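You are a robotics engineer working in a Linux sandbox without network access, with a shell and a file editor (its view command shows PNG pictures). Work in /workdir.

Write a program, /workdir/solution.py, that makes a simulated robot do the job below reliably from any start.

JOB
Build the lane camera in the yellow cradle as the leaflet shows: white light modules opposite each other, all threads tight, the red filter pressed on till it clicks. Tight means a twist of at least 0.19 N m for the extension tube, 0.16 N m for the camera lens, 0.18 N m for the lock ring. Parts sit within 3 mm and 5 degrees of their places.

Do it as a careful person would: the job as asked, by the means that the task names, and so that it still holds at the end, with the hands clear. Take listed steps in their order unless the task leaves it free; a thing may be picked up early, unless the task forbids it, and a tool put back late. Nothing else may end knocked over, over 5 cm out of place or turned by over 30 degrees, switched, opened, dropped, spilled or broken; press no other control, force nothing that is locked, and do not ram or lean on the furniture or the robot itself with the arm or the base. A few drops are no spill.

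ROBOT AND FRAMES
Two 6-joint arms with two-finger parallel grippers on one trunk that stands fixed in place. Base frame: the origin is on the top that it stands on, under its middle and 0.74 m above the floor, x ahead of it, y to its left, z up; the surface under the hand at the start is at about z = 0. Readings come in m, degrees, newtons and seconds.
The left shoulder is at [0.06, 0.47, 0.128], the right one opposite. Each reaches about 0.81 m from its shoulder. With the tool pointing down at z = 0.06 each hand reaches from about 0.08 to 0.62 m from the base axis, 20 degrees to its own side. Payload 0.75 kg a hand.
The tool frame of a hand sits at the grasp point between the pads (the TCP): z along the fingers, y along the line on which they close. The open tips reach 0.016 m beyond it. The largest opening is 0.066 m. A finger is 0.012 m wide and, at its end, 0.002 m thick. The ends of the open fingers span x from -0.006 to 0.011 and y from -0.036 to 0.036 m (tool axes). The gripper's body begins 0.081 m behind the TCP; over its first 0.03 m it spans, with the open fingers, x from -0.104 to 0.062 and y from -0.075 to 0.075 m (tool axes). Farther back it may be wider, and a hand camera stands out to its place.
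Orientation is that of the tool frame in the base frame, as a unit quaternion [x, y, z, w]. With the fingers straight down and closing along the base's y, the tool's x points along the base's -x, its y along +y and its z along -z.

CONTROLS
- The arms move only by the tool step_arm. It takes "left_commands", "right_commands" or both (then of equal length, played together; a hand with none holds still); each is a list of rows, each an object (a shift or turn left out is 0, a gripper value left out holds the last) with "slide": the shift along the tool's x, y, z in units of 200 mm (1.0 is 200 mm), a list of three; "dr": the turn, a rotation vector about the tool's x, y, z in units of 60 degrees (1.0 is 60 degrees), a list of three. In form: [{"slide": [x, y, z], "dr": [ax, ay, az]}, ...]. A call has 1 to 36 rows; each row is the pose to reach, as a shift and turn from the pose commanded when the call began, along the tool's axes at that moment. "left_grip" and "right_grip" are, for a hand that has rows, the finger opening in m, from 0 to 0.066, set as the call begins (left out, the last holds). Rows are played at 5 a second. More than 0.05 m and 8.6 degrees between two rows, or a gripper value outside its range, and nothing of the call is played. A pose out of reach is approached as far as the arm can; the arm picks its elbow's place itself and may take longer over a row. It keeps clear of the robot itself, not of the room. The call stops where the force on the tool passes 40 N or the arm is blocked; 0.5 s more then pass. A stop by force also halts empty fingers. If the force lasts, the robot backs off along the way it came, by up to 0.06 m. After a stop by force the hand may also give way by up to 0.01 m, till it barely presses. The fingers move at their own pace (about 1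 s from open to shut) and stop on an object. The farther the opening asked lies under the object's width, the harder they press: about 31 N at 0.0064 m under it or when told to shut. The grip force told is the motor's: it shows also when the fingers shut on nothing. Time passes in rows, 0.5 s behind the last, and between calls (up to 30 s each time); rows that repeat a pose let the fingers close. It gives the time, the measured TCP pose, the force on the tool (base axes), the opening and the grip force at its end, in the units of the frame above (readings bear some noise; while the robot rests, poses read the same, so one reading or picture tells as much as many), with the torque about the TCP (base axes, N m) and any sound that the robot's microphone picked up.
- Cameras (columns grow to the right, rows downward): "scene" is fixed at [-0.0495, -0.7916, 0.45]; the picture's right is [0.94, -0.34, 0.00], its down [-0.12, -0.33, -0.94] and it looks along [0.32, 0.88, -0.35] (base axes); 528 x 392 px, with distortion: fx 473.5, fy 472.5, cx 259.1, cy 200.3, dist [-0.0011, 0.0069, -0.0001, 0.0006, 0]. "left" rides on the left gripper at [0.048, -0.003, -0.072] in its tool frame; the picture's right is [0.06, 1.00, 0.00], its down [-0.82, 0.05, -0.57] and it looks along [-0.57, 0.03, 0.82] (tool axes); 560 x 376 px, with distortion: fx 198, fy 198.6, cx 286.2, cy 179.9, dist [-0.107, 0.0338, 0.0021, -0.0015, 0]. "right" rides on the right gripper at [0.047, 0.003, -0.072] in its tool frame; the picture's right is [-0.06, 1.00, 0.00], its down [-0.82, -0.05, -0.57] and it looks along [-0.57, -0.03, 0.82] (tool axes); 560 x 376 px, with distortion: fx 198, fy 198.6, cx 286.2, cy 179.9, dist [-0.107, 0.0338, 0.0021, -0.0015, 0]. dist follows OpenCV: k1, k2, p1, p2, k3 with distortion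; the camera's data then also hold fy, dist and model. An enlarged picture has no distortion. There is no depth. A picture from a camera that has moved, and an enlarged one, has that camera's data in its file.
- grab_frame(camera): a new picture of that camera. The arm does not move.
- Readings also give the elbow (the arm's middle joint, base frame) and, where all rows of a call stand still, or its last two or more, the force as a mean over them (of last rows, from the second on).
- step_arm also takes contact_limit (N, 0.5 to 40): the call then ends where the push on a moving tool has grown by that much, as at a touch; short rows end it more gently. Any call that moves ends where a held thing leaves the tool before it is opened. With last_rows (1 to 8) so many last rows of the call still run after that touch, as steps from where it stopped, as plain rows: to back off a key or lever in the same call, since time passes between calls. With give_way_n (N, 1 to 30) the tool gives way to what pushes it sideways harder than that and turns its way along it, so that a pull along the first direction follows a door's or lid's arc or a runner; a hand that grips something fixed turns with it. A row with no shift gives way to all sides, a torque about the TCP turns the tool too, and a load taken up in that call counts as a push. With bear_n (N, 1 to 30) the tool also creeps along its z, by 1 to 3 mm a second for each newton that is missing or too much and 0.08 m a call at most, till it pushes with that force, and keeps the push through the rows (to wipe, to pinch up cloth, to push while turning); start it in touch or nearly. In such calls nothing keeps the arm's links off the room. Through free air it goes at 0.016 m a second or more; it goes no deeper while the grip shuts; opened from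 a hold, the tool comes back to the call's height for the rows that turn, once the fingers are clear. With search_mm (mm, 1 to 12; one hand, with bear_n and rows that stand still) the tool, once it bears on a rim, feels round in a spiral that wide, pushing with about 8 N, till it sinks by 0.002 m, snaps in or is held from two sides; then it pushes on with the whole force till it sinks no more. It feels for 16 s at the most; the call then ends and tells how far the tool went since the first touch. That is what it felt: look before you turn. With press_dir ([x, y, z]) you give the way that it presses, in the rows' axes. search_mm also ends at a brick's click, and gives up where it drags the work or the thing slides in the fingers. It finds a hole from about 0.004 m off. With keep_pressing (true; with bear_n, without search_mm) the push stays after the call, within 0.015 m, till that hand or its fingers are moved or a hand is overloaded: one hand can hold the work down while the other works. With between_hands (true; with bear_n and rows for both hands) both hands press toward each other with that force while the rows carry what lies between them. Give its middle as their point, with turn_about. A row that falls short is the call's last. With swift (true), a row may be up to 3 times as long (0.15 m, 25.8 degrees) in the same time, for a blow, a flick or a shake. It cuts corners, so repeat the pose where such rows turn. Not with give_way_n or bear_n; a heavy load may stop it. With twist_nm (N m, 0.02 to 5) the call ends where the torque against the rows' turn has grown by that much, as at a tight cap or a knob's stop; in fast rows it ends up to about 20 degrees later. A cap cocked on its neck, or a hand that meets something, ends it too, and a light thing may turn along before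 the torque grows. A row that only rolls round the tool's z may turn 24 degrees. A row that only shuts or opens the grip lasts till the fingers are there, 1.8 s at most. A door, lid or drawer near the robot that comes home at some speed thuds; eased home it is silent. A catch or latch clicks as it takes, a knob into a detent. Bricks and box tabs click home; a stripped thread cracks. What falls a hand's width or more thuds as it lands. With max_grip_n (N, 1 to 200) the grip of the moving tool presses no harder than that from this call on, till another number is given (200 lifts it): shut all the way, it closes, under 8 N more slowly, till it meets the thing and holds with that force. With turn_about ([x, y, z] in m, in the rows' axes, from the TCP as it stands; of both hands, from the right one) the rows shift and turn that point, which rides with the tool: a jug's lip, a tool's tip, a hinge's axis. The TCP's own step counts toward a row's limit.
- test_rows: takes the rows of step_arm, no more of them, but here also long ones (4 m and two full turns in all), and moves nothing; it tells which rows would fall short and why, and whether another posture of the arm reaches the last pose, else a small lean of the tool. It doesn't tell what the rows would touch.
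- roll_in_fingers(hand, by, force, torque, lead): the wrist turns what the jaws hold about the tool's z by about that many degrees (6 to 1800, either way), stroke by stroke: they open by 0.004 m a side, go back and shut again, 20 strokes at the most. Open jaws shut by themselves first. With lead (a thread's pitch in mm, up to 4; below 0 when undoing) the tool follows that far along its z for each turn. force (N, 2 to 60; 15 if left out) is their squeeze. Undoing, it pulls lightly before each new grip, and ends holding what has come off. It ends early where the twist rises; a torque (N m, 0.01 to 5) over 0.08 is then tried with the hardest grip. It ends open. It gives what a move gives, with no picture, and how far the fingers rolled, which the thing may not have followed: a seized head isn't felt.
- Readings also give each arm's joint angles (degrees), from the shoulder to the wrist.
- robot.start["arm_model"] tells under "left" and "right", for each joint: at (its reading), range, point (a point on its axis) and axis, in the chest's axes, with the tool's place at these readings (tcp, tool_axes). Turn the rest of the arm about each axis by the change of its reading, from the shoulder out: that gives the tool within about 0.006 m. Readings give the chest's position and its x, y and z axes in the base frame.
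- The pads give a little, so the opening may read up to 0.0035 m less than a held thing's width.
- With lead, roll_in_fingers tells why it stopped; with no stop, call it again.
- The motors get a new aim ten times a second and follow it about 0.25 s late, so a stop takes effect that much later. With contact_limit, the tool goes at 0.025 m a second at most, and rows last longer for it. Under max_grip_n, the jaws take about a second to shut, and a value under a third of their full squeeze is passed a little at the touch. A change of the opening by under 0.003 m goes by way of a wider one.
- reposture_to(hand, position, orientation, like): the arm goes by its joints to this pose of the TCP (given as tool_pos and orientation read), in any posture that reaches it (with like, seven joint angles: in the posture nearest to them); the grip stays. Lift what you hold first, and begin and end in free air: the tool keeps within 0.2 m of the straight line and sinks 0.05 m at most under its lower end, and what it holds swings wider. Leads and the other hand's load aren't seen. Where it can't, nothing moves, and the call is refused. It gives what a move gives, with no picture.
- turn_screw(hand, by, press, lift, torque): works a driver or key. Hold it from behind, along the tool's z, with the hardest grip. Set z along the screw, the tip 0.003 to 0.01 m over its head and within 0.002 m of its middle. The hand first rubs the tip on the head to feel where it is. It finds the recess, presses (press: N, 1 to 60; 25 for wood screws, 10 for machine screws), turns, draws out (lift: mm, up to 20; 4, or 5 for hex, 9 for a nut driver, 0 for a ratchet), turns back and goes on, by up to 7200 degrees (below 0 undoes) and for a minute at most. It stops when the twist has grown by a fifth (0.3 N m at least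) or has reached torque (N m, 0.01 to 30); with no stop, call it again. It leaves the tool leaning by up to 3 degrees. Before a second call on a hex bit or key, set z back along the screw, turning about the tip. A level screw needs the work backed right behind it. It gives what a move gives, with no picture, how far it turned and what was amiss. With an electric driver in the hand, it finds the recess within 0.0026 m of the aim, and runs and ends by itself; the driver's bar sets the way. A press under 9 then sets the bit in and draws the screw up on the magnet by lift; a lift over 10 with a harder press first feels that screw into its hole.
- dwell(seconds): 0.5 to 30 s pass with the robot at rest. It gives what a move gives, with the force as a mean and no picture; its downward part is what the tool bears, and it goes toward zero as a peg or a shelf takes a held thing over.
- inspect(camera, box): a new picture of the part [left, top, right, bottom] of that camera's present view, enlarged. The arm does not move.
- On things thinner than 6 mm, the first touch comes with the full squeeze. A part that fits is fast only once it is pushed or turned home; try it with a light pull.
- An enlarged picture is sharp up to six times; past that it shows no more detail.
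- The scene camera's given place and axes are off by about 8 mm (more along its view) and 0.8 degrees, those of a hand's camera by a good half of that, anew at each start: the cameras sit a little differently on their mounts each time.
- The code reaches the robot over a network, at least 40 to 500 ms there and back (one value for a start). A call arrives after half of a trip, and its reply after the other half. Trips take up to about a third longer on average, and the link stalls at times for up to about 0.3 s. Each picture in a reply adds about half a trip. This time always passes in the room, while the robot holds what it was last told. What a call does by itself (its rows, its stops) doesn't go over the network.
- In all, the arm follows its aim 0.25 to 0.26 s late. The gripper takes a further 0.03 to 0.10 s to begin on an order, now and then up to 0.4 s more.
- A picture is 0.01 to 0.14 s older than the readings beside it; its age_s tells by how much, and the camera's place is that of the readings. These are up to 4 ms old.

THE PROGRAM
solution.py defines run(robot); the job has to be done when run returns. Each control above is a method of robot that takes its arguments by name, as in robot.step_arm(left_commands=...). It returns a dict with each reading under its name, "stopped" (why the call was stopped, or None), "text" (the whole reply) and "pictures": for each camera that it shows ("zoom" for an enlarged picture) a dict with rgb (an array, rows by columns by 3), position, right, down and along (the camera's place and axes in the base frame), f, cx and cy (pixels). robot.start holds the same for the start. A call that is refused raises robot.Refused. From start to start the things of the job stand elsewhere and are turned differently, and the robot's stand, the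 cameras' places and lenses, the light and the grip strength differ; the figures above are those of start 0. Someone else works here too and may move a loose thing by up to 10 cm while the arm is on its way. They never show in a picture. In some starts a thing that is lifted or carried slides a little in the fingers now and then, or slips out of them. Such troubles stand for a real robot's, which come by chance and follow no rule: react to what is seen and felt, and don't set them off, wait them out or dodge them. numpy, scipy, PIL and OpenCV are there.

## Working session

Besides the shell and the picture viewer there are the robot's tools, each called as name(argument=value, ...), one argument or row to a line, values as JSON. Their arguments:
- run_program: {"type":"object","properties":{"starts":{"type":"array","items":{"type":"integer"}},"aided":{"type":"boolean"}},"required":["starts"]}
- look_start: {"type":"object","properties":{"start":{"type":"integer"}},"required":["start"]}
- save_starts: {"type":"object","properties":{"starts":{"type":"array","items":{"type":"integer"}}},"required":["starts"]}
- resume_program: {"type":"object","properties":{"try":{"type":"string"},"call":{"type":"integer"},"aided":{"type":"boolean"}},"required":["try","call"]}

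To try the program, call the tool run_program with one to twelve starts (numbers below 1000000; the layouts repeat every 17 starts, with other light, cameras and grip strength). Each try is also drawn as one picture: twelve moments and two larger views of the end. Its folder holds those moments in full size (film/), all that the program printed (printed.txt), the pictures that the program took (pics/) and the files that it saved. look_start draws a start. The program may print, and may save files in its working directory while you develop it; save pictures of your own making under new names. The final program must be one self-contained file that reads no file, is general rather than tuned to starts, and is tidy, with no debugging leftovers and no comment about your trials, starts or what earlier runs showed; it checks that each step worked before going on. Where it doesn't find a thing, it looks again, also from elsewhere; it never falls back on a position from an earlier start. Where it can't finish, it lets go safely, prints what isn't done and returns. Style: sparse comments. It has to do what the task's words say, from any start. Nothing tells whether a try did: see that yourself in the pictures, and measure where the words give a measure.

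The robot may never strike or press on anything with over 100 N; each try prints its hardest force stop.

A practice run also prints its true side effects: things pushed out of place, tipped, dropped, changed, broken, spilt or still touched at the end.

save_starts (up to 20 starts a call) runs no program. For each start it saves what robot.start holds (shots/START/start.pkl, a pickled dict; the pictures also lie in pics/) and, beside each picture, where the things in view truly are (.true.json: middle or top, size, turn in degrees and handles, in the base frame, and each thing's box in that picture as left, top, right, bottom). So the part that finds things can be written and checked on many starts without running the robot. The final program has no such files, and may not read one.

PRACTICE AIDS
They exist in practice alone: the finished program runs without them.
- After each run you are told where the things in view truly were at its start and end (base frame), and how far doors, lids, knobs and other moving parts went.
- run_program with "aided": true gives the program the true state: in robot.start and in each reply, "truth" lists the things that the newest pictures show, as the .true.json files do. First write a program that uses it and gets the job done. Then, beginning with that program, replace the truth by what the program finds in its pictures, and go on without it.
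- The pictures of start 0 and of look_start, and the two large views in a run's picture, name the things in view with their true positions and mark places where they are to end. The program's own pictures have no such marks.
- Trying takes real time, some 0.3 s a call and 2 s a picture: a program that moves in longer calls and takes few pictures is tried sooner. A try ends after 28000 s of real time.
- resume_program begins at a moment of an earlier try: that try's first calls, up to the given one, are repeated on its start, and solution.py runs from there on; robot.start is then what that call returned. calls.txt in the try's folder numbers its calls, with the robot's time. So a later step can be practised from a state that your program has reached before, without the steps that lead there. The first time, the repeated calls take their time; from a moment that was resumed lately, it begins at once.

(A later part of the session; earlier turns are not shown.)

```bash
cd /workdir && cat src/h_bench.py src/d_world.py src/c_parts.py
```

```text
YAWS = np.radians(np.arange(0, 360, 15))
# x, y, z, yaw and pitch of the left tool, from which its camera covers its half of the bench.
SURVEY = [(0.25, 0.05, 0.27, -80, 0), (0.30, 0.14, 0.28, -95, 0), (0.28, 0.27, 0.29, -85, 0), (0.30, 0.41, 0.29, -95, 0),
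          (0.20, 0.18, 0.22, 10, 0), (0.33, 0.22, 0.22, -170, -8)]
SECOND_SURVEY = [(0.15, 0.10, 0.24, -20, -12), (0.36, 0.12, 0.22, -10, 5), (0.38, 0.33, 0.24, 0, 10),
                 (0.20, 0.36, 0.22, -160, 0), (0.30, 0.40, 0.27, 75, 10), (0.30, 0.03, 0.17, -90, 10)]


class Bench:
    """The arms and what they know of the things before them."""

    def __init__(self, robot):
        self.robot, self.world = robot, World()
        self.arms = [Arm(robot, side, self.world) for side in ('left', 'right')]
        self.clutter, self.parked, self.wood, self.strange = None, set(), {}, []
        self.least_score, self.least_fingers, self.rng = 0.55, dict.fromkeys(self.arms, 0.75), np.random.default_rng(0)

    def of(self, kind):
        return [item for item in self.world.items if item.kind == kind]

    def missing(self):
        return [item for item in self.world.items if item.lost and 'holder' not in item.kind]

    def room(self, without=(), extra=()):
        solids = [(i.shape, i.T) for i in self.world.known() if i.holder not in self.arms and i not in without]
        return Room(solids + list(extra), [trunk, self.clutter] if self.clutter else [trunk])

    def spare(self, arm, T):
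        """The room that the arm would have to spare with its tool at T; less than none if it doesn't reach."""
        return self.room().gap(arm, arm.posture(T, 0), laden(arm)) if arm.reaches(T) else -1.0

    def travel(self, arm, T):
        q = arm.posture(T, 0)
        if q is None:
            raise Retry('out of reach')
        self.rise_clear(arm, [arm.width])
        corners = route(arm, q, self.room(), 0.0 if arm.held else 0.12)
        self.parked.discard(arm)
        arm.follow(arm.spaced(corners, 0.03))

    def rise_clear(self, arm, widths=(0.0, 0.033, 0.066)):
        """Lift the hand straight up till it is free at these openings."""
        room, way = self.room(), [arm.q]
        while len(way) < 9 and min(room.gap(arm, way[-1], laden(arm, width)) for width in widths) < 0.004:
            way.append(raised(arm, way[-1], arm.pose(way[-1])[2, 3] + 0.015))
        arm.follow(arm.spaced(way[1:], 0.02))

    def park(self, arm):
        if arm not in self.parked:
            places = [down([x, y * arm.shoulder[1], z], 0) for x, y in ((0.24, 0.88), (0.2, 0.7)) for z in (0.24, 0.28)]
            self.travel(arm, max(places, key=lambda T: min(self.spare(arm, T), 0.02)))
            self.parked.add(arm)

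    def take_turn(self, arm):
        for other in self.arms:
            if other is not arm:
                self.park(other)

    def learn(self, arm, view, items=()):
        """Measure the items and every other known thing in the picture. Gives how well each one matches."""
        rest = [i for i in self.world.known() if i not in items and (i.holder is arm or i.holder not in self.arms)
                and np.linalg.norm(i.p - view.T[:3, 3]) < 0.5]
        rest.sort(key=lambda i: -i.shape.radius * (0.5 if 'holder' in i.kind else 1))
        return {item: self.world.see(arm, view, item) for item in list(items) + rest}

    def look(self, arm, items=(), margin=0.0):
        view = arm.look(np.vstack([item.points() for item in items]) if items else None, margin)
        return view, self.learn(arm, view, items)

    def find_at(self, arm, item, poses, sigma, base, need=SEEN):
        """Look for the item at a few poses on base, and take the one that matches best. Tells whether any did."""
        view = arm.look(np.vstack([base.points()] + [apply(T, item.shape.points) for T in poses]))

        def match(T):
            self.world.assign(item, T, sigma, lever(T[:3, 3] - base.p) @ base.rows())
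            return self.world.see(arm, view, item, need=np.inf)
        item.lost = match(max(poses, key=match)) < need or self.learn(arm, view, [item, base])[item] < SEEN
        return not item.lost

    def covered(self, view):
        """Masks of the pixels that known holders and other known things cover."""
        masks = {name: np.zeros((view.h, view.w), bool) for name in ('plate', 'part')}
        for item in self.world.known():
            masks['plate' if 'holder' in item.kind else 'part'] |= view.hull(item.points(), 3 * MM * view.scale(item.p) + 1)
        return masks

    def flat(self, kind, p, without=None):
        """Whether a thing at p has the bench to itself: off the holders and the cradle, and after a fall off all else."""
        fallen = self.clutter is not None
        near = [i for i in self.world.known() if i is not without and (fallen or i.kind not in PARTS)]
        reach = max(0.025, fallen * SHAPES[kind].radius)
        return kind not in PARTS or all(i.shape.distance(apply(inv(i.T), p[None] * [1, 1, 0]))[0] > reach for i in near)

    def examine(self, arm, outline):
        """Look closely at something unknown, and take in the missing things that it proves to be."""
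        view = arm.look(np.vstack([outline + d for d in ((0.01, 0.01, -0.01), (-0.01, -0.01, 0))]))
        masks, p = colours(view, self.wood[arm]), outline.mean(0)
        self.strange.append(p)
        while len(self.world.known()) < len(self.world.items):
            S = self.world.doubt(arm, view, frame(p), 0)[1]
            fallen = [item.kind for item in self.missing()] if self.clutter else ['lens']
            masks.update(self.covered(view))
            score, kind, rough, T = identify(view, masks, outline, S, self.world.near(p), self.flat, fallen)
            item = next((i for i in self.of(kind) if i.lost), None)
            if score < self.least_score or item is None:
                return
            self.world.assign(item, rough, rest_sigma(rough, self.flat(kind, rough[:3, 3])))
            doubtful = kind != 'lens' and not upright(T) and unit(view.T[:3, 3] - p)[2] < 0.7
            if doubtful or self.world.see(arm, view, item, T, 0.4) < 0.4:
                item.lost = True
                return

    def scan(self, arm):
        """Take a whole picture; note what has gone from its place and examine what is new."""
        view, met = self.look(arm)
        if arm not in self.wood:
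            self.wood[arm] = bench_tint(view)
        masks = colours(view, self.wood[arm])
        for item in met:
            if item.kind in PARTS and item.holder is None and met[item] < 0.4:
                on, _, whole = appearance(view, masks, item.shape, item.T)
                item.lost = whole > 0.9 and (on['bare'] > 0.85 or not upright(item.T))
        holders = [view.project(i.points()) for i in met if 'holder' in i.kind and met[i] > 0.3
                   and any(m.p.any() and np.hypot(*(m.p - i.p)[:2]) < i.shape.radius + 0.12 for m in self.missing())]
        for uv in blobs(view, {**masks, **self.covered(view)}) + holders:
            view.T = arm.camera()
            outline = view.on_plane(uv, 0.01)
            tried = sum(np.linalg.norm(outline.mean(0) - p) < 0.03 for p in self.strange)
            plate = np.ptp(outline, axis=0).max() > 0.12 and len(self.world.known()) < len(self.world.items)
            if (self.missing() or plate) and tried < 2:
                self.examine(arm, outline)
        return view, masks['bare']

    def visit(self, arm, T):
        """Bring the empty hand to T, if there is room for it there. Tells whether it went."""
        q = arm.posture(T)
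        if q is None or self.room().gap(arm, q, hand_cloud(0.066)) < 0.012:
            return False
        self.take_turn(arm)
        self.travel(arm, T)
        if not arm.calibrated:
            arm.find_fingers(self.least_fingers[arm])
            self.least_fingers[arm] -= 0.07
        if arm.width < 0.06:
            arm.grip(0.066, 2)
        return True

    def study(self, item):
        """Tell how a small part has come to rest, by looking at it aslant from two sides."""
        p = apply(item.T, item.shape.middle) * [1, 1, 0]
        flat = self.flat(item.kind, p, item)
        p[2] = 0 if flat else max(item.points()[:, 2].min(), 0)
        axes = [UP, -UP] + [rotz(bearing(item.T[:3, 2]) + k * np.pi / 4)[:, 0] for k in range(8)]
        poses, scores, sides = [resting(item.kind, p, axis) for axis in axes], np.zeros(len(axes)), []
        for arm in sorted(self.arms, key=lambda a: a in self.parked):
            for yaw in sorted(YAWS[::2], key=lambda a: abs(wrap(a - bearing(-arm.pose()[:3, 0])))):
                places = [down(p + rotz(yaw) @ offset, yaw) for offset in ([-0.11, 0, 0.08], [-0.14, 0, 0.14])]
                fresh = len(sides) < 2 and all(abs(wrap(yaw - side, np.pi)) > 1 for side in sides)
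                if not fresh or not any(self.visit(arm, T) for T in places):
                    continue
                view, others = arm.look(item.points(), 0.015), self.world.near(p, item)
                S = self.world.doubt(arm, view, frame(p), 0)[1]
                found = [locate(view, item.shape, T, S + np.diag(rest_sigma(T, flat, 4) ** 2), others)[0] for T in poses]
                scores += [support(view, item.shape, T, others) for T in found]
                best = scores.argmax()
                self.world.assign(item, poses[best], rest_sigma(poses[best], flat))
                self.world.see(arm, view, item, found[best], 0.3)
                sides.append(yaw)

    def survey(self, poses, wanted):
        """Scan from the poses with each arm in turn while wanted() holds. Gives the pictures, for a map of the bench."""
        sights = []
        self.strange.clear()
        for arm in sorted(self.arms, key=lambda a: a in self.parked):
            side = np.sign(arm.shoulder[1])
            for x, y, z, yaw, pitch in poses:
                T = down([x, side * y, z], side * np.radians(yaw), np.radians(pitch))
                if wanted() and self.visit(arm, T):
                    sights.append((arm, arm.q, *self.scan(arm)))
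        return sights

    def explore(self):
        sights = self.survey(SURVEY, lambda: True) + self.survey(SECOND_SURVEY, self.missing)
        for arm, q, view, _ in sights:
            view.T = arm.pose(q) @ arm.mount()
        self.clutter = Clutter([(view, ndimage.binary_opening(bare, np.ones((5, 5)))) for _, _, view, bare in sights],
                               self.room().aside)

    def seek(self, item):
        """Look for a thing round the place where it was last known to be, and then everywhere."""
        p, twist = item.p, self.rng.uniform(-0.4, 0.4)
        for turn in twist + np.radians([0, 90, 180, -90]) if p.any() else ():
            self.strange.clear()
            for arm in sorted(self.arms, key=lambda a: np.linalg.norm(a.shoulder - p) + 0.15 * (a in self.parked)):
                outward = unit((p - arm.shoulder) * [1, 1, 0])
                places = [p * [1, 1, 0] - back * outward + z * UP for back in np.arange(0, 0.2, 0.04) for z in (0.22, 0.28)]
                if item.lost and any(self.visit(arm, down(at, bearing(outward) + turn)) for at in places):
                    self.scan(arm)
                    break
            self.least_score = max(self.least_score - 0.03 * item.lost, 0.45)
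        for poses in (SURVEY, SECOND_SURVEY):
            self.survey(poses + self.rng.uniform(-1, 1, np.shape(poses)) * [0.02, 0.02, 0.02, 25, 0], lambda: item.lost)
        self.least_score = 0.5 if item.lost else 0.55
        self.clutter.erase(Room([(i.shape, i.T) for i in self.world.known()], [trunk]).aside)


def lever(r):
    """Carries a shift and turn over to a point that lies r away on the same body."""
    A = np.eye(6)
    A[:3, 3:] = np.cross(r, np.eye(3))
    return A


def both(R):
    return np.kron(np.eye(2), R)


def spread(mm, degrees):
    """Six standard deviations from those of the shift and of the turn."""
    return np.r_[np.broadcast_to(mm, 3) * MM, np.radians(np.broadcast_to(degrees, 3))]


class Item:
    """A thing on the bench. Its pose is kept in the frame of the hand or the part that holds it, if any."""

    def __init__(self, kind, world):
        self.kind, self.shape, self.world = kind, SHAPES[kind], world
        self.span = world.allot(spread(1, 1))
        self.local, self.holder, self.lost = np.eye(4), None, True
        self.turned, self.clicked = 0.0, False

    def pose(self):
        return self.local if self.holder is None else self.holder.pose() @ self.local

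    T = property(pose)

    @property
    def p(self):
        return self.T[:3, 3]

    @property
    def fitted(self):
        return isinstance(self.holder, Item)

    def points(self):
        return apply(self.T, self.shape.points)

    def rows(self):
        """How the pose in the base frame depends on the state."""
        A = np.zeros((6, len(self.world.P)))
        if self.holder is None:
            A[:, self.span] = np.eye(6)
            return A
        base = self.holder.pose()
        A[:, self.span] = both(base[:3, :3])
        return A + lever(self.p - base[:3, 3]) @ self.holder.rows()


class World:
    """One Kalman filter over the errors of both arms, the poses of all things and the sizes they seem to have."""
    MODEL_ERROR = np.diag(spread((0.12, 0.12, 0.2), 0.3) ** 2)

    def __init__(self):
        self.P = np.zeros((0, 0))
        self.arms, self.sizes = [], dict.fromkeys(SHAPES, 0.0)
        self.allot(np.full(len(SHAPES), 0.008))
        self.items = [Item(kind, self) for kind in ['cradle', 'module holder', 'optics holder'] + ORDER]

    def allot(self, sigma):
        n = len(self.P)
        self.P = np.pad(self.P, (0, len(sigma)))
        self.P[n:, n:] = np.diag(np.square(sigma))
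        return slice(n, len(self.P))

    def known(self):
        return [item for item in self.items if not item.lost]

    def near(self, p, without=None):
        return [(o.shape, o.T) for o in self.known() if o is not without and np.linalg.norm(o.p - p) < 0.17]

    def assign(self, item, T, sigma, rows=None, holder=None):
        """Give the item a new pose, whose error is rows times the state's error plus sigma."""
        rows = np.zeros((6, len(self.P))) if rows is None else rows
        cross = rows @ self.P
        own = cross @ rows.T + np.diag(np.square(sigma))
        self.P[item.span], self.P[:, item.span] = cross, cross.T
        self.P[item.span, item.span] = own
        item.local, item.holder, item.lost = T, holder, False

    def loosen(self, item, sigma):
        self.P[item.span, item.span] += np.diag(np.square(sigma))

    def correct(self, A, S, H, change):
        """Take in a fit that moved the quantity A x (covariance S) by change, with information H."""
        gain = self.P @ A.T
        dx = gain @ np.linalg.solve(S, change)
        self.P -= gain @ np.linalg.solve(np.eye(len(S)) + H @ S, H) @ gain.T
        self.P = (self.P + self.P.T) / 2
        for kind, d in zip(SHAPES, dx):
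            self.sizes[kind] += d
        for arm in self.arms:
            arm.errors += dx[arm.span]
        for item in self.items:
            item.local = nudge(item.local, dx[item.span])

    def doubt(self, arm, view, T, rows):
        """How the pose T, as the arm's camera sees it, depends on the state, and its covariance."""
        sight = T[:3, 3] - view.T[:3, 3]
        A = rows - lever(sight) @ arm.camera_rows()
        depth = np.r_[0.003 * sight, 0, 0, 0]
        return A, A @ self.P @ A.T + self.MODEL_ERROR + np.outer(depth, depth)

    def measure(self, arm, view, shape, T, rows, others=(), need=SEEN, start=None):
        """Find a shape expected at T in the arm's picture and learn from it. Gives the match."""
        A, S = self.doubt(arm, view, T, rows)
        found, H, met = locate(view, shape, T, S, others) if start is None else fit(view, shape, start, T, S, others)
        change = diff(found, T)
        if change @ np.linalg.solve(S, change) > 45:
            return min(met, need - 0.01)
        if met >= need:
            self.correct(A, S, H, change)
            view.T = arm.camera()
        return met

    def see(self, arm, view, item, start=None, need=SEEN):
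        sight, rows = item.p - view.T[:3, 3], item.rows()
        rows[:3, list(SHAPES).index(item.kind)] = sight
        T = frame(sight * self.sizes[item.kind]) @ item.T
        return self.measure(arm, view, item.shape, T, rows, self.near(item.p, item), need, start)


def cradle_shape():
    s = Shape(2).rect(45, 60, 8, 24).rect(32, 32, 28.2).rect(32, 32, 8).rect(22.8, 22.8, 8)
    for x in (-1, 1):
        for y in (-1, 1):
            s.circle(4.9, 9.2, (33.1 * x, 49.3 * y), 16).line([32 * x, 32 * y, 8], [32 * x, 32 * y, 28], 6)
    for lo, hi in (([-32, -32], [-23, 32]), ([23, -32], [32, 32]), ([-32, -32], [32, -23]), ([-32, 23], [32, 32])):
        s.box(lo + [0], hi + [27])
    return s.box([-45, -60, 0], [45, 60, 8])


def body_shape():
    s = Shape(4).rect(22, 22, 46.2).rect(22, 22, 0).circle(17.4, 52).circle(13.05, 52).circle(17.4, 46.2)
    for x in (-22, 22):
        for y in (-22, 22):
            s.line([x, y, 0], [x, y, 46], 10)
    return s.box([-22, -22, 0], [22, 22, 46.2]).tube(13, 17.4, 46, 52)


POCKETS = [(38.65 * np.cos(k * np.pi / 3), 38.65 * np.sin(k * np.pi / 3)) for k in range(6)]


def housing_shape():
    s = Shape(6).circle(54, 13.7, n=100).circle(54, 0, n=100).circle(22.9, 28).circle(15.55, 28).circle(22.9, 13.7)
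    for at in POCKETS:
        s.circle(10.4, 13.7, at, 30)
    return s.tube(15.5, 54, 0, 13.7).tube(15.5, 22.9, 0, 28)


def module_shape():
    return Shape().circle(10, 19.1).circle(7.8, 20.1).circle(4.8, 20.3).circle(10, 0).tube(0, 10, 0, 19.2, 16)


def holder_shape(hx, hy, z, r, holes):
    s = Shape(2).rect(hx, hy, z, 40).box([-hx, -hy, 0], [hx, hy, z])
    for at in holes:
        s.circle(r, z, at, 20)
    return s


SHAPES = {
    'module holder': holder_shape(44, 70, 9, 11.5, [(x, y) for x in (-25, 25) for y in (-50, 0, 50)]),
    'optics holder': holder_shape(32, 108, 10, 14, [(0, -74), (0, 0), (0, 74)]),
    'cradle': cradle_shape(),
    'body': body_shape(),
    'tube': Shape().circle(16.9, 23).circle(13.9, 23).circle(10.25, 17.4).circle(17, 5.2).circle(12.5, 0, n=40)
    .tube(13.9, 16.9, 5.2, 23, 6).tube(10.25, 17, 5.2, 17.4).tube(10.25, 12.5, 0, 5.2),
    'lens': Shape(dark=True).circle(14.7, 88).circle(11.7, 88).circle(15, 81.8).circle(21, 29.6).circle(21, 8.6)
    .circle(20, 17.5).circle(20, 19.7).circle(12.5, 0).tube(0, 15, 31, 87.4, 24).tube(0, 21, 8.6, 17.4, 6)
    .tube(0, 21, 20.5, 29.6, 6).tube(0, 20, 5.5, 31).tube(0, 12.5, 0, 5.5).tube(0, 14.7, 31, 88),
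    'housing': housing_shape(),
    'red': module_shape(),
    'white': module_shape(),
    'cover': Shape().circle(54, 3.5, n=100).circle(50.5, 3.5, n=100).circle(23.9, 15).circle(16.4, 15)
    .circle(23.9, 3.5).circle(16.4, 0).tube(16.4, 23.9, 0, 15).pane(54, 0, 3.5),
    'ring': Shape().circle(21.85, 13).circle(15.7, 13).circle(15.8, 0).circle(22, 0).tube(15.8, 22, 0, 13, 5),
    'filter': Shape().circle(15.7, 17).circle(12.5, 15.9).circle(16, 5.5).circle(12.7, 5.5).circle(10.4, 0)
    .tube(0, 16, 5.5, 15.8, 8).tube(0, 10.5, 0, 5.5, 4),
}

# Sizes in mm: height; the finger tips' height over the foot, half the width held there, and the height that is held
# when the part lies; the part that it goes on, its foot's height on that one, how far it slides home, how much of that
# it has to be screwed or pressed, and its play.
Part = namedtuple('Part', 'name height tips half waist base seat entry fast play')
PARTS = {
    'body': Part('camera body', 52, 28, 22, 28, 'cradle', 8, 20.2, 0, 0.5),
    'tube': Part('extension tube', 23, 9, 17, 13, 'body', 47.3, 4.9, 2.4, 0.15),
    'lens': Part('camera lens', 88, 10, 21, 26, 'tube', 17.7, 5.3, 2.4, 0.15),
    'housing': Part('ring light housing', 28, 16.5, 22.9, 20, 'lens', 31, 57, 0, 0.3),
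    'white': Part('white light module', 22.5, 12.5, 10, 12, 'housing', 5, 8.7, 0, 0.3),
    'red': Part('red light module', 22.5, 12.5, 10, 12, 'housing', 5, 8.7, 0, 0.3),
    'cover': Part('window cover', 15, 6, 23.9, 9, 'lens', 59, 29, 0, 0.7),
    'ring': Part('lock ring', 13, 3.5, 22, 6.5, 'lens', 74, 14, 2.4, 0.3),
    'filter': Part('red filter', 17, 8, 16, 11, 'lens', 82.5, 5.5, 2, 0.2),
}
ORDER = ['body', 'tube', 'lens', 'housing'] + 2 * ['white'] + 4 * ['red'] + ['cover', 'ring', 'filter']
COLOURS = ('white', 'red')
SMALL = COLOURS + ('tube', 'filter')
TIGHT = {'tube': 0.19, 'lens': 0.16, 'ring': 0.18}
THREAD = np.radians(1080)


def finger_edges(width):
    """The straight edges of both fingers, in the tool's frame."""
    s = Shape()
    for side in (-1, 1):
        near, far, up = np.array([[7.85, -0.05, 15.6], [-1.2, -0.1, 15.5], [-12.4, 3.0, -15]]) + [0, width * 500, 0]
        s.line(near * [1, side, 1], far * [1, side, 1], 12).line(far * [1, side, 1], up * [1, side, 1], 24)
    return s


def finger_hull(width, side, steps=2):
    """Points round one finger, from its tip to its root."""
    tip = np.array([[x, y, 15.6] for x in (-1.2, 3.3, 7.9) for y in (0, 1.5)])
    root = np.array([[x, y, -45] for x in (-24, 3, 30) for y in (3, 24)])
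    t = np.linspace(0, 1, steps)[:, None, None]
    return (((tip + t * (root - tip)).reshape(-1, 3) + [0, width * 500, 0]) * [1, side, 1]) * MM


@lru_cache
def hand_cloud(width):
    """Points on the gripper in the tool's frame, and the room that each one needs."""
    fingers = np.vstack([finger_hull(width, side, 9) for side in (-1, 1)])
    blocks = [((-22, 0, 22), np.linspace(-75, 75, 7), (-70, -95)), ((45, 66), (-14, 14), (-66, -92)),
              ((-108, -70, -35), (-26, 0, 26), (-97, -140)), ((-32, 32), (-32, 32), (-120, -160, -200))]
    body = np.array([(x, y, z) for xs, ys, zs in blocks for x in xs for y in ys for z in zs]) * MM
    return np.vstack([fingers, body]), np.r_[1 * MM + (0.0156 - fingers[:, 2]) * 0.06, np.full(len(body), 9 * MM)]
```

```bash
cd /workdir && cat src/a_vision.py
```

```text
from collections import namedtuple
from contextlib import suppress
from functools import lru_cache

import cv2
import numpy as np
from scipy import ndimage
from scipy.spatial.distance import cdist
from scipy.spatial.transform import Rotation as Rot

MM = 1e-3
UP = np.array([0.0, 0.0, 1.0])
SEEN = 0.45  # the share of a shape's edges that a picture has to show


def unit(v):
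    return v / np.maximum(np.linalg.norm(v, axis=-1, keepdims=True), 1e-12)


def wrap(a, period=2 * np.pi):
    return (a + period / 2) % period - period / 2


def expm(w):
    return cv2.Rodrigues(np.asarray(w, float))[0]


def logm(R):
    return Rot.from_matrix(R).as_rotvec()


def rotz(a):
    return expm([0, 0, a])


def align(a, b):
    """The least rotation that takes the unit vector a to b."""
    axis = np.cross(a, b)
    return expm(unit(axis) * np.arctan2(np.linalg.norm(axis), a @ b))


def bearing(v):
    return np.arctan2(v[1], v[0])


def frame(p=(0, 0, 0), R=None):
    T = np.eye(4)
    T[:3, 3] = p
    if R is not None:
        T[:3, :3] = R
    return T


def inv(T):
    return frame(-T[:3, :3].T @ T[:3, 3], T[:3, :3].T)


def apply(T, X):
    return X @ T[:3, :3].T + T[:3, 3]


def nudge(T, d):
    """Shift a pose by d[:3] and turn it by d[3:] about its own origin, in the outer axes."""
    return frame(T[:3, 3] + d[:3], expm(d[3:]) @ T[:3, :3])


def diff(A, B):
    return np.r_[A[:3, 3] - B[:3, 3], logm(A[:3, :3] @ B[:3, :3].T)]


class View:
    """A picture with its lens; T is the camera's pose in the frame that is worked in."""

    def __init__(self, pic):
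        self.rgb = pic['rgb']
        self.h, self.w = self.rgb.shape[:2]
        self.f = np.array([pic['f'], pic.get('fy', pic['f'])])
        self.c = np.array([pic['cx'], pic['cy']])
        self.dist = np.array(pic.get('dist', np.zeros(5)), float)
        axes = np.array([pic['right'], pic['down'], pic['along']]).T
        self.read = frame(pic['position'], Rot.from_matrix(axes).as_matrix())
        self.T = self.read.copy()
        self.img = cv2.GaussianBlur(np.sqrt(self.rgb.astype(np.float32) + 8), (0, 0), 0.7)
        self.clear, self.fields = np.ones((self.h, self.w), bool), {}
        self.tool, self.jaws = np.eye(4), 0.0

    def project(self, X):
        c = (X - self.T[:3, 3]) @ self.T[:3, :3]
        z = np.maximum(c[..., 2], 1e-3)
        x, y = c[..., 0] / z, c[..., 1] / z
        k1, k2, p1, p2, _ = self.dist
        if k1:
            r2 = np.minimum(x * x + y * y, 9)
            g = 1 + k1 * r2 + k2 * r2 * r2
            x, y = (x * g + 2 * p1 * x * y + p2 * (r2 + 2 * x * x), y * g + p1 * (r2 + 2 * y * y) + 2 * p2 * x * y)
        return np.stack([x, y], -1) * self.f + self.c

    def rays(self, uv):
        uv = np.asarray(uv, float)
        K = np.array([[self.f[0], 0, self.c[0]], [0, self.f[1], self.c[1]], [0, 0, 1]])
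        stop = (cv2.TERM_CRITERIA_COUNT, 30, 0)
        n = cv2.undistortPointsIter(uv.reshape(-1, 1, 2), K, self.dist, None, None, stop).reshape(-1, 2)
        return (unit(np.c_[n, np.ones(len(n))]) @ self.T[:3, :3].T).reshape(uv.shape[:-1] + (3,))

    def on_plane(self, uv, z):
        d = self.rays(uv)
        return self.T[:3, 3] + d * ((z - self.T[2, 3]) / np.minimum(d[..., 2:], -1e-3))

    def sees(self, uv, X=None):
        """Which pixels are in the picture and off the fingers; these don't hide points X that lie between them."""
        between = X is not None and np.abs(apply(inv(self.T @ self.tool), X)[:, 1]) < self.jaws / 2 - 3 * MM
        return ((uv > 2) & (uv < [self.w - 3, self.h - 3])).all(-1) & (self.at(self.clear, uv) | between)

    def at(self, img, uv):
        return img[np.clip(uv[..., 1] + 0.5, 0, self.h - 1).astype(int), np.clip(uv[..., 0] + 0.5, 0, self.w - 1).astype(int)]

    def hull(self, X, grow=0):
        """The pixels within the outline of the points X, grown by so many pixels."""
        mask = np.zeros((self.h, self.w), np.uint8)
        if ((X - self.T[:3, 3]) @ self.T[:3, 2]).min() > 0.005:
            corners = cv2.convexHull(np.round(self.project(X)).clip(-5000, 5000).astype(np.int32))
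            cv2.fillConvexPoly(mask, corners, 1)
            cv2.polylines(mask, [corners], True, 1, 2 * int(grow) + 1)
        return mask > 0

    def sample(self, img, uv):
        flat = uv.reshape(-1, 2).astype(np.float32)
        n = len(flat)
        flat = np.pad(flat, ((0, -n % 256), (0, 0))).reshape(-1, 256, 2)
        out = cv2.remap(img, flat, None, cv2.INTER_LINEAR, borderMode=cv2.BORDER_REPLICATE)
        return out.reshape((-1,) + img.shape[2:])[:n].reshape(uv.shape[:-1] + img.shape[2:])

    def scale(self, X):
        """Pixels for each metre at X."""
        return self.f[0] / max((X - self.T[:3, 3]) @ self.T[:3, 2], 0.02)


class Shape:
    """A part as the edges that show on it and the solids that hide them; sizes are given in mm."""

    def __init__(self, fold=0, dark=False):
        self.fold, self.dark = fold, dark  # fold is how often it repeats in a turn; 0 if it is round
        self.points, self.tangents = np.zeros((0, 3)), np.zeros((0, 3))
        self.sides, self.tubes, self.boxes, self.glass = [], [], [], []

    def _add(self, points, tangents):
        self.points = np.vstack([self.points, points * MM])
        self.tangents = np.vstack([self.tangents, tangents])
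        self.middle = (self.points.min(0) + self.points.max(0)) / 2
        self.radius = np.linalg.norm(self.points - self.middle, axis=1).max()
        return self

    def circle(self, r, z, at=(0, 0), n=60):
        a = (np.arange(n) + 0.5) * 2 * np.pi / n
        c, s = np.cos(a), np.sin(a)
        return self._add(np.c_[at[0] + r * c, at[1] + r * s, np.full(n, z)], np.c_[-s, c, 0 * a])

    def line(self, a, b, n=16):
        a, b = np.array(a, float), np.array(b, float)
        t = np.linspace(0.1, 0.9, n)[:, None]
        return self._add(a + t * (b - a), np.tile(unit(b - a), (n, 1)))

    def rect(self, hx, hy, z, n=16):
        c = [(hx, hy, z), (-hx, hy, z), (-hx, -hy, z), (hx, -hy, z)]
        for i in range(4):
            self.line(c[i - 1], c[i], n)
        return self

    def tube(self, r_in, r_out, z0, z1, side=0):
        self.tubes.append(np.array([r_in, r_out, z0, z1]) * MM)
        if side:
            self.sides.append((r_out * MM, z0 * MM, z1 * MM, side))
        return self

    def box(self, lo, hi):
        self.boxes.append(np.array([lo, hi]) * MM)
        return self

    def pane(self, r, z0, z1):
        self.glass.append(np.array([0, r, z0, z1]) * MM)
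        return self

    def distance(self, P):
        """How far the points P lie outside the part, taken as having no holes."""
        rho, z = np.hypot(P[:, 0], P[:, 1]), P[:, 2]
        gaps = [np.c_[rho - r, np.maximum(z0 - z, z - z1)] for _, r, z0, z1 in self.tubes + self.glass]
        gaps += [np.maximum(lo - P, P - hi) for lo, hi in self.boxes]
        return np.min([np.linalg.norm(np.maximum(g, 0), axis=1) + np.minimum(g.max(1), 0) for g in gaps], axis=0)

    def outline(self, eye):
        """Edge points and tangents for a camera at eye, in the part's frame."""
        P, D = [self.points], [self.tangents]
        rho = np.hypot(eye[0], eye[1])
        for r, z0, z1, n in self.sides:
            for sign in (1, -1):
                a = bearing(eye) + sign * np.arccos(min(r / max(rho, 1e-6), 1))
                P.append(np.c_[np.full(n, r * np.cos(a)), np.full(n, r * np.sin(a)),
                               z0 + (z1 - z0) * np.linspace(0.12, 0.88, n)])
                D.append(np.tile(sign * UP, (n, 1)))
        return np.vstack(P), np.vstack(D)

    def hides(self, P, eye, slack=0.25 * MM):
        """Which of the points P lie behind this part as seen from eye."""
        d = eye - P
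        d = np.where(np.abs(d) < 1e-9, 1e-9, d)
        hit = np.zeros(len(P), bool)
        a, b, c = (d[:, :2] ** 2).sum(1), (P[:, :2] * d[:, :2]).sum(1), (P[:, :2] ** 2).sum(1)
        for r_in, r_out, z0, z1 in self.tubes:
            ta, tb = (z0 + slack - P[:, 2]) / d[:, 2], (z1 - slack - P[:, 2]) / d[:, 2]
            t0, t1 = np.maximum(np.minimum(ta, tb), 0), np.minimum(np.maximum(ta, tb), 1)
            tm = np.clip(-b / a, t0, np.maximum(t0, t1))
            near = a * tm * tm + 2 * b * tm + c
            far = np.maximum(a * t0 * t0 + 2 * b * t0, a * t1 * t1 + 2 * b * t1) + c
            hit |= (t1 > t0) & (near < (r_out - slack) ** 2) & (far > (r_in + slack if r_in else 0) ** 2)
        for lo, hi in self.boxes:
            ta, tb = (lo + slack - P) / d, (hi - slack - P) / d
            hit |= np.minimum(np.maximum(ta, tb).min(1), 1) > np.maximum(np.minimum(ta, tb).max(1), 0)
        return hit


def visible_edges(view, shape, T, others=()):
    """The edges that the view should show: points, pixels, pixel normals, and which get lighter along the normal."""
    eye = view.T[:3, 3]
    local = apply(inv(T), eye)
    P, D = shape.outline(local)
    ok = ~shape.hides(P, local)
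    X = apply(T, P)
    for other, To in others:
        back = inv(To)
        ok &= ~other.hides(apply(back, X), apply(back, eye), -0.7 * MM)
    uv = view.project(X)
    t = view.project(X + D @ T[:3, :3].T * 1e-4) - uv
    ok &= view.sees(uv, X) & ((X - eye) @ view.T[:3, 2] > 0.02)
    return X[ok], uv[ok], unit(t[ok])[:, ::-1] * [-1, 1], shape.dark & (np.flatnonzero(ok) >= len(shape.points))


def find_edges(view, uv, normals, rising, reach):
    """Offset along each normal to the likeliest edge within reach pixels, and its weight."""
    n = int(np.ceil(reach)) + 2
    s = np.arange(-n, n + 1.0)
    along = normals[:, ::-1] * [1, -1]
    at = uv[:, None, None] + s[:, None, None] * normals[:, None, None] \
        + np.array([-1.5, 0, 1.5])[:, None] * along[:, None, None]
    colour = view.sample(view.img, at).mean(2)
    step = colour[:, 2:] - colour[:, :-2]
    g = np.linalg.norm(step, axis=-1) * ~(rising[:, None] & (step.sum(-1) < 0))
    mid = g[:, 1:-1]
    worth = np.where((mid >= g[:, :-2]) & (mid >= g[:, 2:]), mid / (mid + 1.2), 0) * np.exp(-(s[2:-2] / reach) ** 2)
    k = worth.argmax(1)
    i = np.arange(len(uv))
    lo, peak, hi = g[i, k], g[i, k + 1], g[i, k + 2]
    offset = s[2:-2][k] + np.clip(0.5 * (lo - hi) / np.minimum(lo - 2 * peak + hi, -1e-6), -0.5, 0.5)
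    return offset, np.where(worth[i, k] > 0, np.clip((peak - 0.2) / 0.6, 0, 1), 0)


def edge_rows(view, X, uv, normals, pivot):
    """How the edge offsets change when the points shift and turn about pivot."""
    J = np.stack([((view.project(X + e * 1e-4) - uv) * normals).sum(1) * 1e4 for e in np.eye(3)], 1)
    return np.c_[J, np.cross(X - pivot, J)]


def edge_field(view, shrink):
    """Edge direction (as a doubled angle) times edge strength, at a reduced size."""
    if shrink not in view.fields:
        img = cv2.resize(view.img, None, fx=shrink, fy=shrink, interpolation=cv2.INTER_AREA)
        gx, gy = (cv2.Sobel(img, cv2.CV_32F, *d, ksize=3, scale=0.25) for d in ((1, 0), (0, 1)))
        xx, yy, xy = (gx * gx).sum(2), (gy * gy).sum(2), (gx * gy).sum(2)
        field = np.dstack([xx - yy, 2 * xy]) / (xx + yy + 0.8 ** 2)[..., None]
        view.fields[shrink] = cv2.GaussianBlur(field, (0, 0), 0.6)
    return view.fields[shrink]


def search(view, shape, poses, radius, others=(), grain=MM, within=None):
    """The score of the pose that matches best after a level shift within radius, and that shifted pose."""
    scale = view.scale(apply(poses[0], shape.middle))
    shrink = min(1.0, max(round(1 / (scale * grain), 2), 0.05))
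    n = int(radius * scale * shrink) + 1
    field = edge_field(view, shrink)
    if within is not None:
        small = cv2.resize(within.astype(np.uint8) * 255, field.shape[1::-1], interpolation=cv2.INTER_AREA)
        field = field * (cv2.dilate(small, np.ones((5, 5))) > 0)[..., None]
    field = cv2.copyMakeBorder(field, n, n, n, n, cv2.BORDER_CONSTANT)
    best, move = (-1.0, poses[0]), np.zeros(2)
    for T in poses:
        _, uv, normals, _ = visible_edges(view, shape, T, others)
        if len(uv) < 20:
            continue
        px = np.round((uv + 0.5) * shrink - 0.5).astype(int).clip(0, np.array(field.shape[1::-1]) - 2 * n - 1)
        lo, hi = px.min(0), px.max(0) + 1
        stencil = np.zeros((hi[1] - lo[1], hi[0] - lo[0], 2), np.float32)
        doubled = np.c_[normals[:, 0] ** 2 - normals[:, 1] ** 2, 2 * normals[:, 0] * normals[:, 1]]
        np.add.at(stencil, (px[:, 1] - lo[1], px[:, 0] - lo[0]), doubled / len(uv))
        scores = cv2.matchTemplate(field[lo[1]:hi[1] + 2 * n, lo[0]:hi[0] + 2 * n], stencil, cv2.TM_CCORR)
        _, score, _, at = cv2.minMaxLoc(scores)
        if score > best[0]:
            best, move = (score, T), (np.array(at) - n) / shrink
    middle = apply(best[1], shape.middle)
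    return best[0], frame(view.on_plane(view.project(middle) + move, middle[2]) - middle) @ best[1]


def turned(shape, T, w):
    """T turned about the shape's middle by the rotation vector w."""
    middle = apply(T, shape.middle)
    return frame(middle, expm(w)) @ frame(-middle) @ T


def edge_terms(view, shape, T, reach, others=()):
    """Normal equations of the edge fit for a nudge of T, and the share of edges that are met."""
    X, uv, normals, rising = visible_edges(view, shape, T, others)
    if len(X) < 12:
        return np.zeros((6, 6)), np.zeros(6), 0.0
    scale = view.scale(X.mean(0))
    span = max(reach * scale, 2.0)
    offset, weight = find_edges(view, uv, normals, rising, span)
    noise = np.hypot(0.3, 0.15 * MM * scale)
    met = np.mean(weight * np.exp(-0.5 * (offset / (2 * noise)) ** 2))
    weight = weight / (1 + (offset / (0.4 * span)) ** 2) ** 2 / noise ** 2 * min(1.0, 40 / len(X))
    J = edge_rows(view, X, uv, normals, T[:3, 3])
    return J.T @ (J * weight[:, None]), J.T @ (weight * offset), met


def support(view, shape, T, others):
    """By how much the edges of a shape that the picture shows outweigh those that it lacks, counted by their length."""
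    _, uv, normals, rising = visible_edges(view, shape, T, others)
    if len(uv) < 12:
        return 0.0
    scale = view.scale(T[:3, 3])
    offset, weight = find_edges(view, uv, normals, rising, max(0.5 * MM * scale, 2.0))
    met = weight * np.exp(-0.5 * (offset / np.hypot(0.6, 0.3 * MM * scale)) ** 2)
    return ((met - 0.5) / np.exp(-(cdist(uv, uv) / (MM * scale)) ** 2).sum(1)).sum()


def fit(view, shape, T, prior, S, others=(), grain=MM):
    """Refine T on the picture's edges, held to prior with covariance S. Gives pose, information and match."""
    W = np.linalg.inv(S)
    for reach in np.r_[np.geomspace(2 * grain, MM, 3 + int(grain / MM)), np.array([0.7, 0.7, 0.5, 0.5, 0.5]) * MM]:
        H, g, met = edge_terms(view, shape, T, reach, others)
        T = nudge(T, np.linalg.solve(H + W, g + W @ diff(prior, T)))
    return T, H, met


def locate(view, shape, T, S, others=()):
    """Fit a shape whose expected pose T has covariance S, searching first if that is wide."""
    if len(visible_edges(view, shape, T, others)[0]) < 20:
        return T, np.zeros((6, 6)), 0.0
    middle, size = apply(T, shape.middle), shape.radius
    G = np.c_[np.eye(3), np.cross(middle - T[:3, 3], np.eye(3))]
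    sight = middle - view.T[:3, 3]
    ray, C = unit(sight), G @ S @ G.T
    across = np.eye(3) - np.outer(ray, ray)
    wide = np.sqrt(np.linalg.eigvalsh(across @ C @ across)[-1])
    axis = T[:3, 2] if shape.fold else np.linalg.eigh(across_axis(T, S))[1][:, -1]
    swing = np.sqrt(axis @ S[3:, 3:] @ axis)
    near = fit(view, shape, T, T, S, others)
    if max(wide, 0.6 * swing * size) < 0.8 * MM:
        return near
    grain = max(MM, size / 40) if wide > 5 * MM else MM

    def steps(sigma, step, most):
        n = min(int(2.5 * sigma / step), most)
        return np.arange(-n, n + 1) * step
    poses = [turned(shape, frame(sight * k) @ T, axis * a)
             for k in steps(np.sqrt(ray @ C @ ray) / np.linalg.norm(sight), grain / size, 3)
             for a in steps(swing, 1.5 * grain / size, 10)]
    far = fit(view, shape, search(view, shape, poses, 3.5 * wide + MM, others, grain)[1], T, S, others, grain)
    return max(near, far, key=lambda f: f[2] - 0.006 * diff(f[0], T) @ np.linalg.solve(S, diff(f[0], T)))


def across_axis(T, S):
    """The covariance of the turns that tip the axis of T."""
    across = np.eye(3) - np.outer(T[:3, 2], T[:3, 2])
    return across @ S[3:, 3:] @ across
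```

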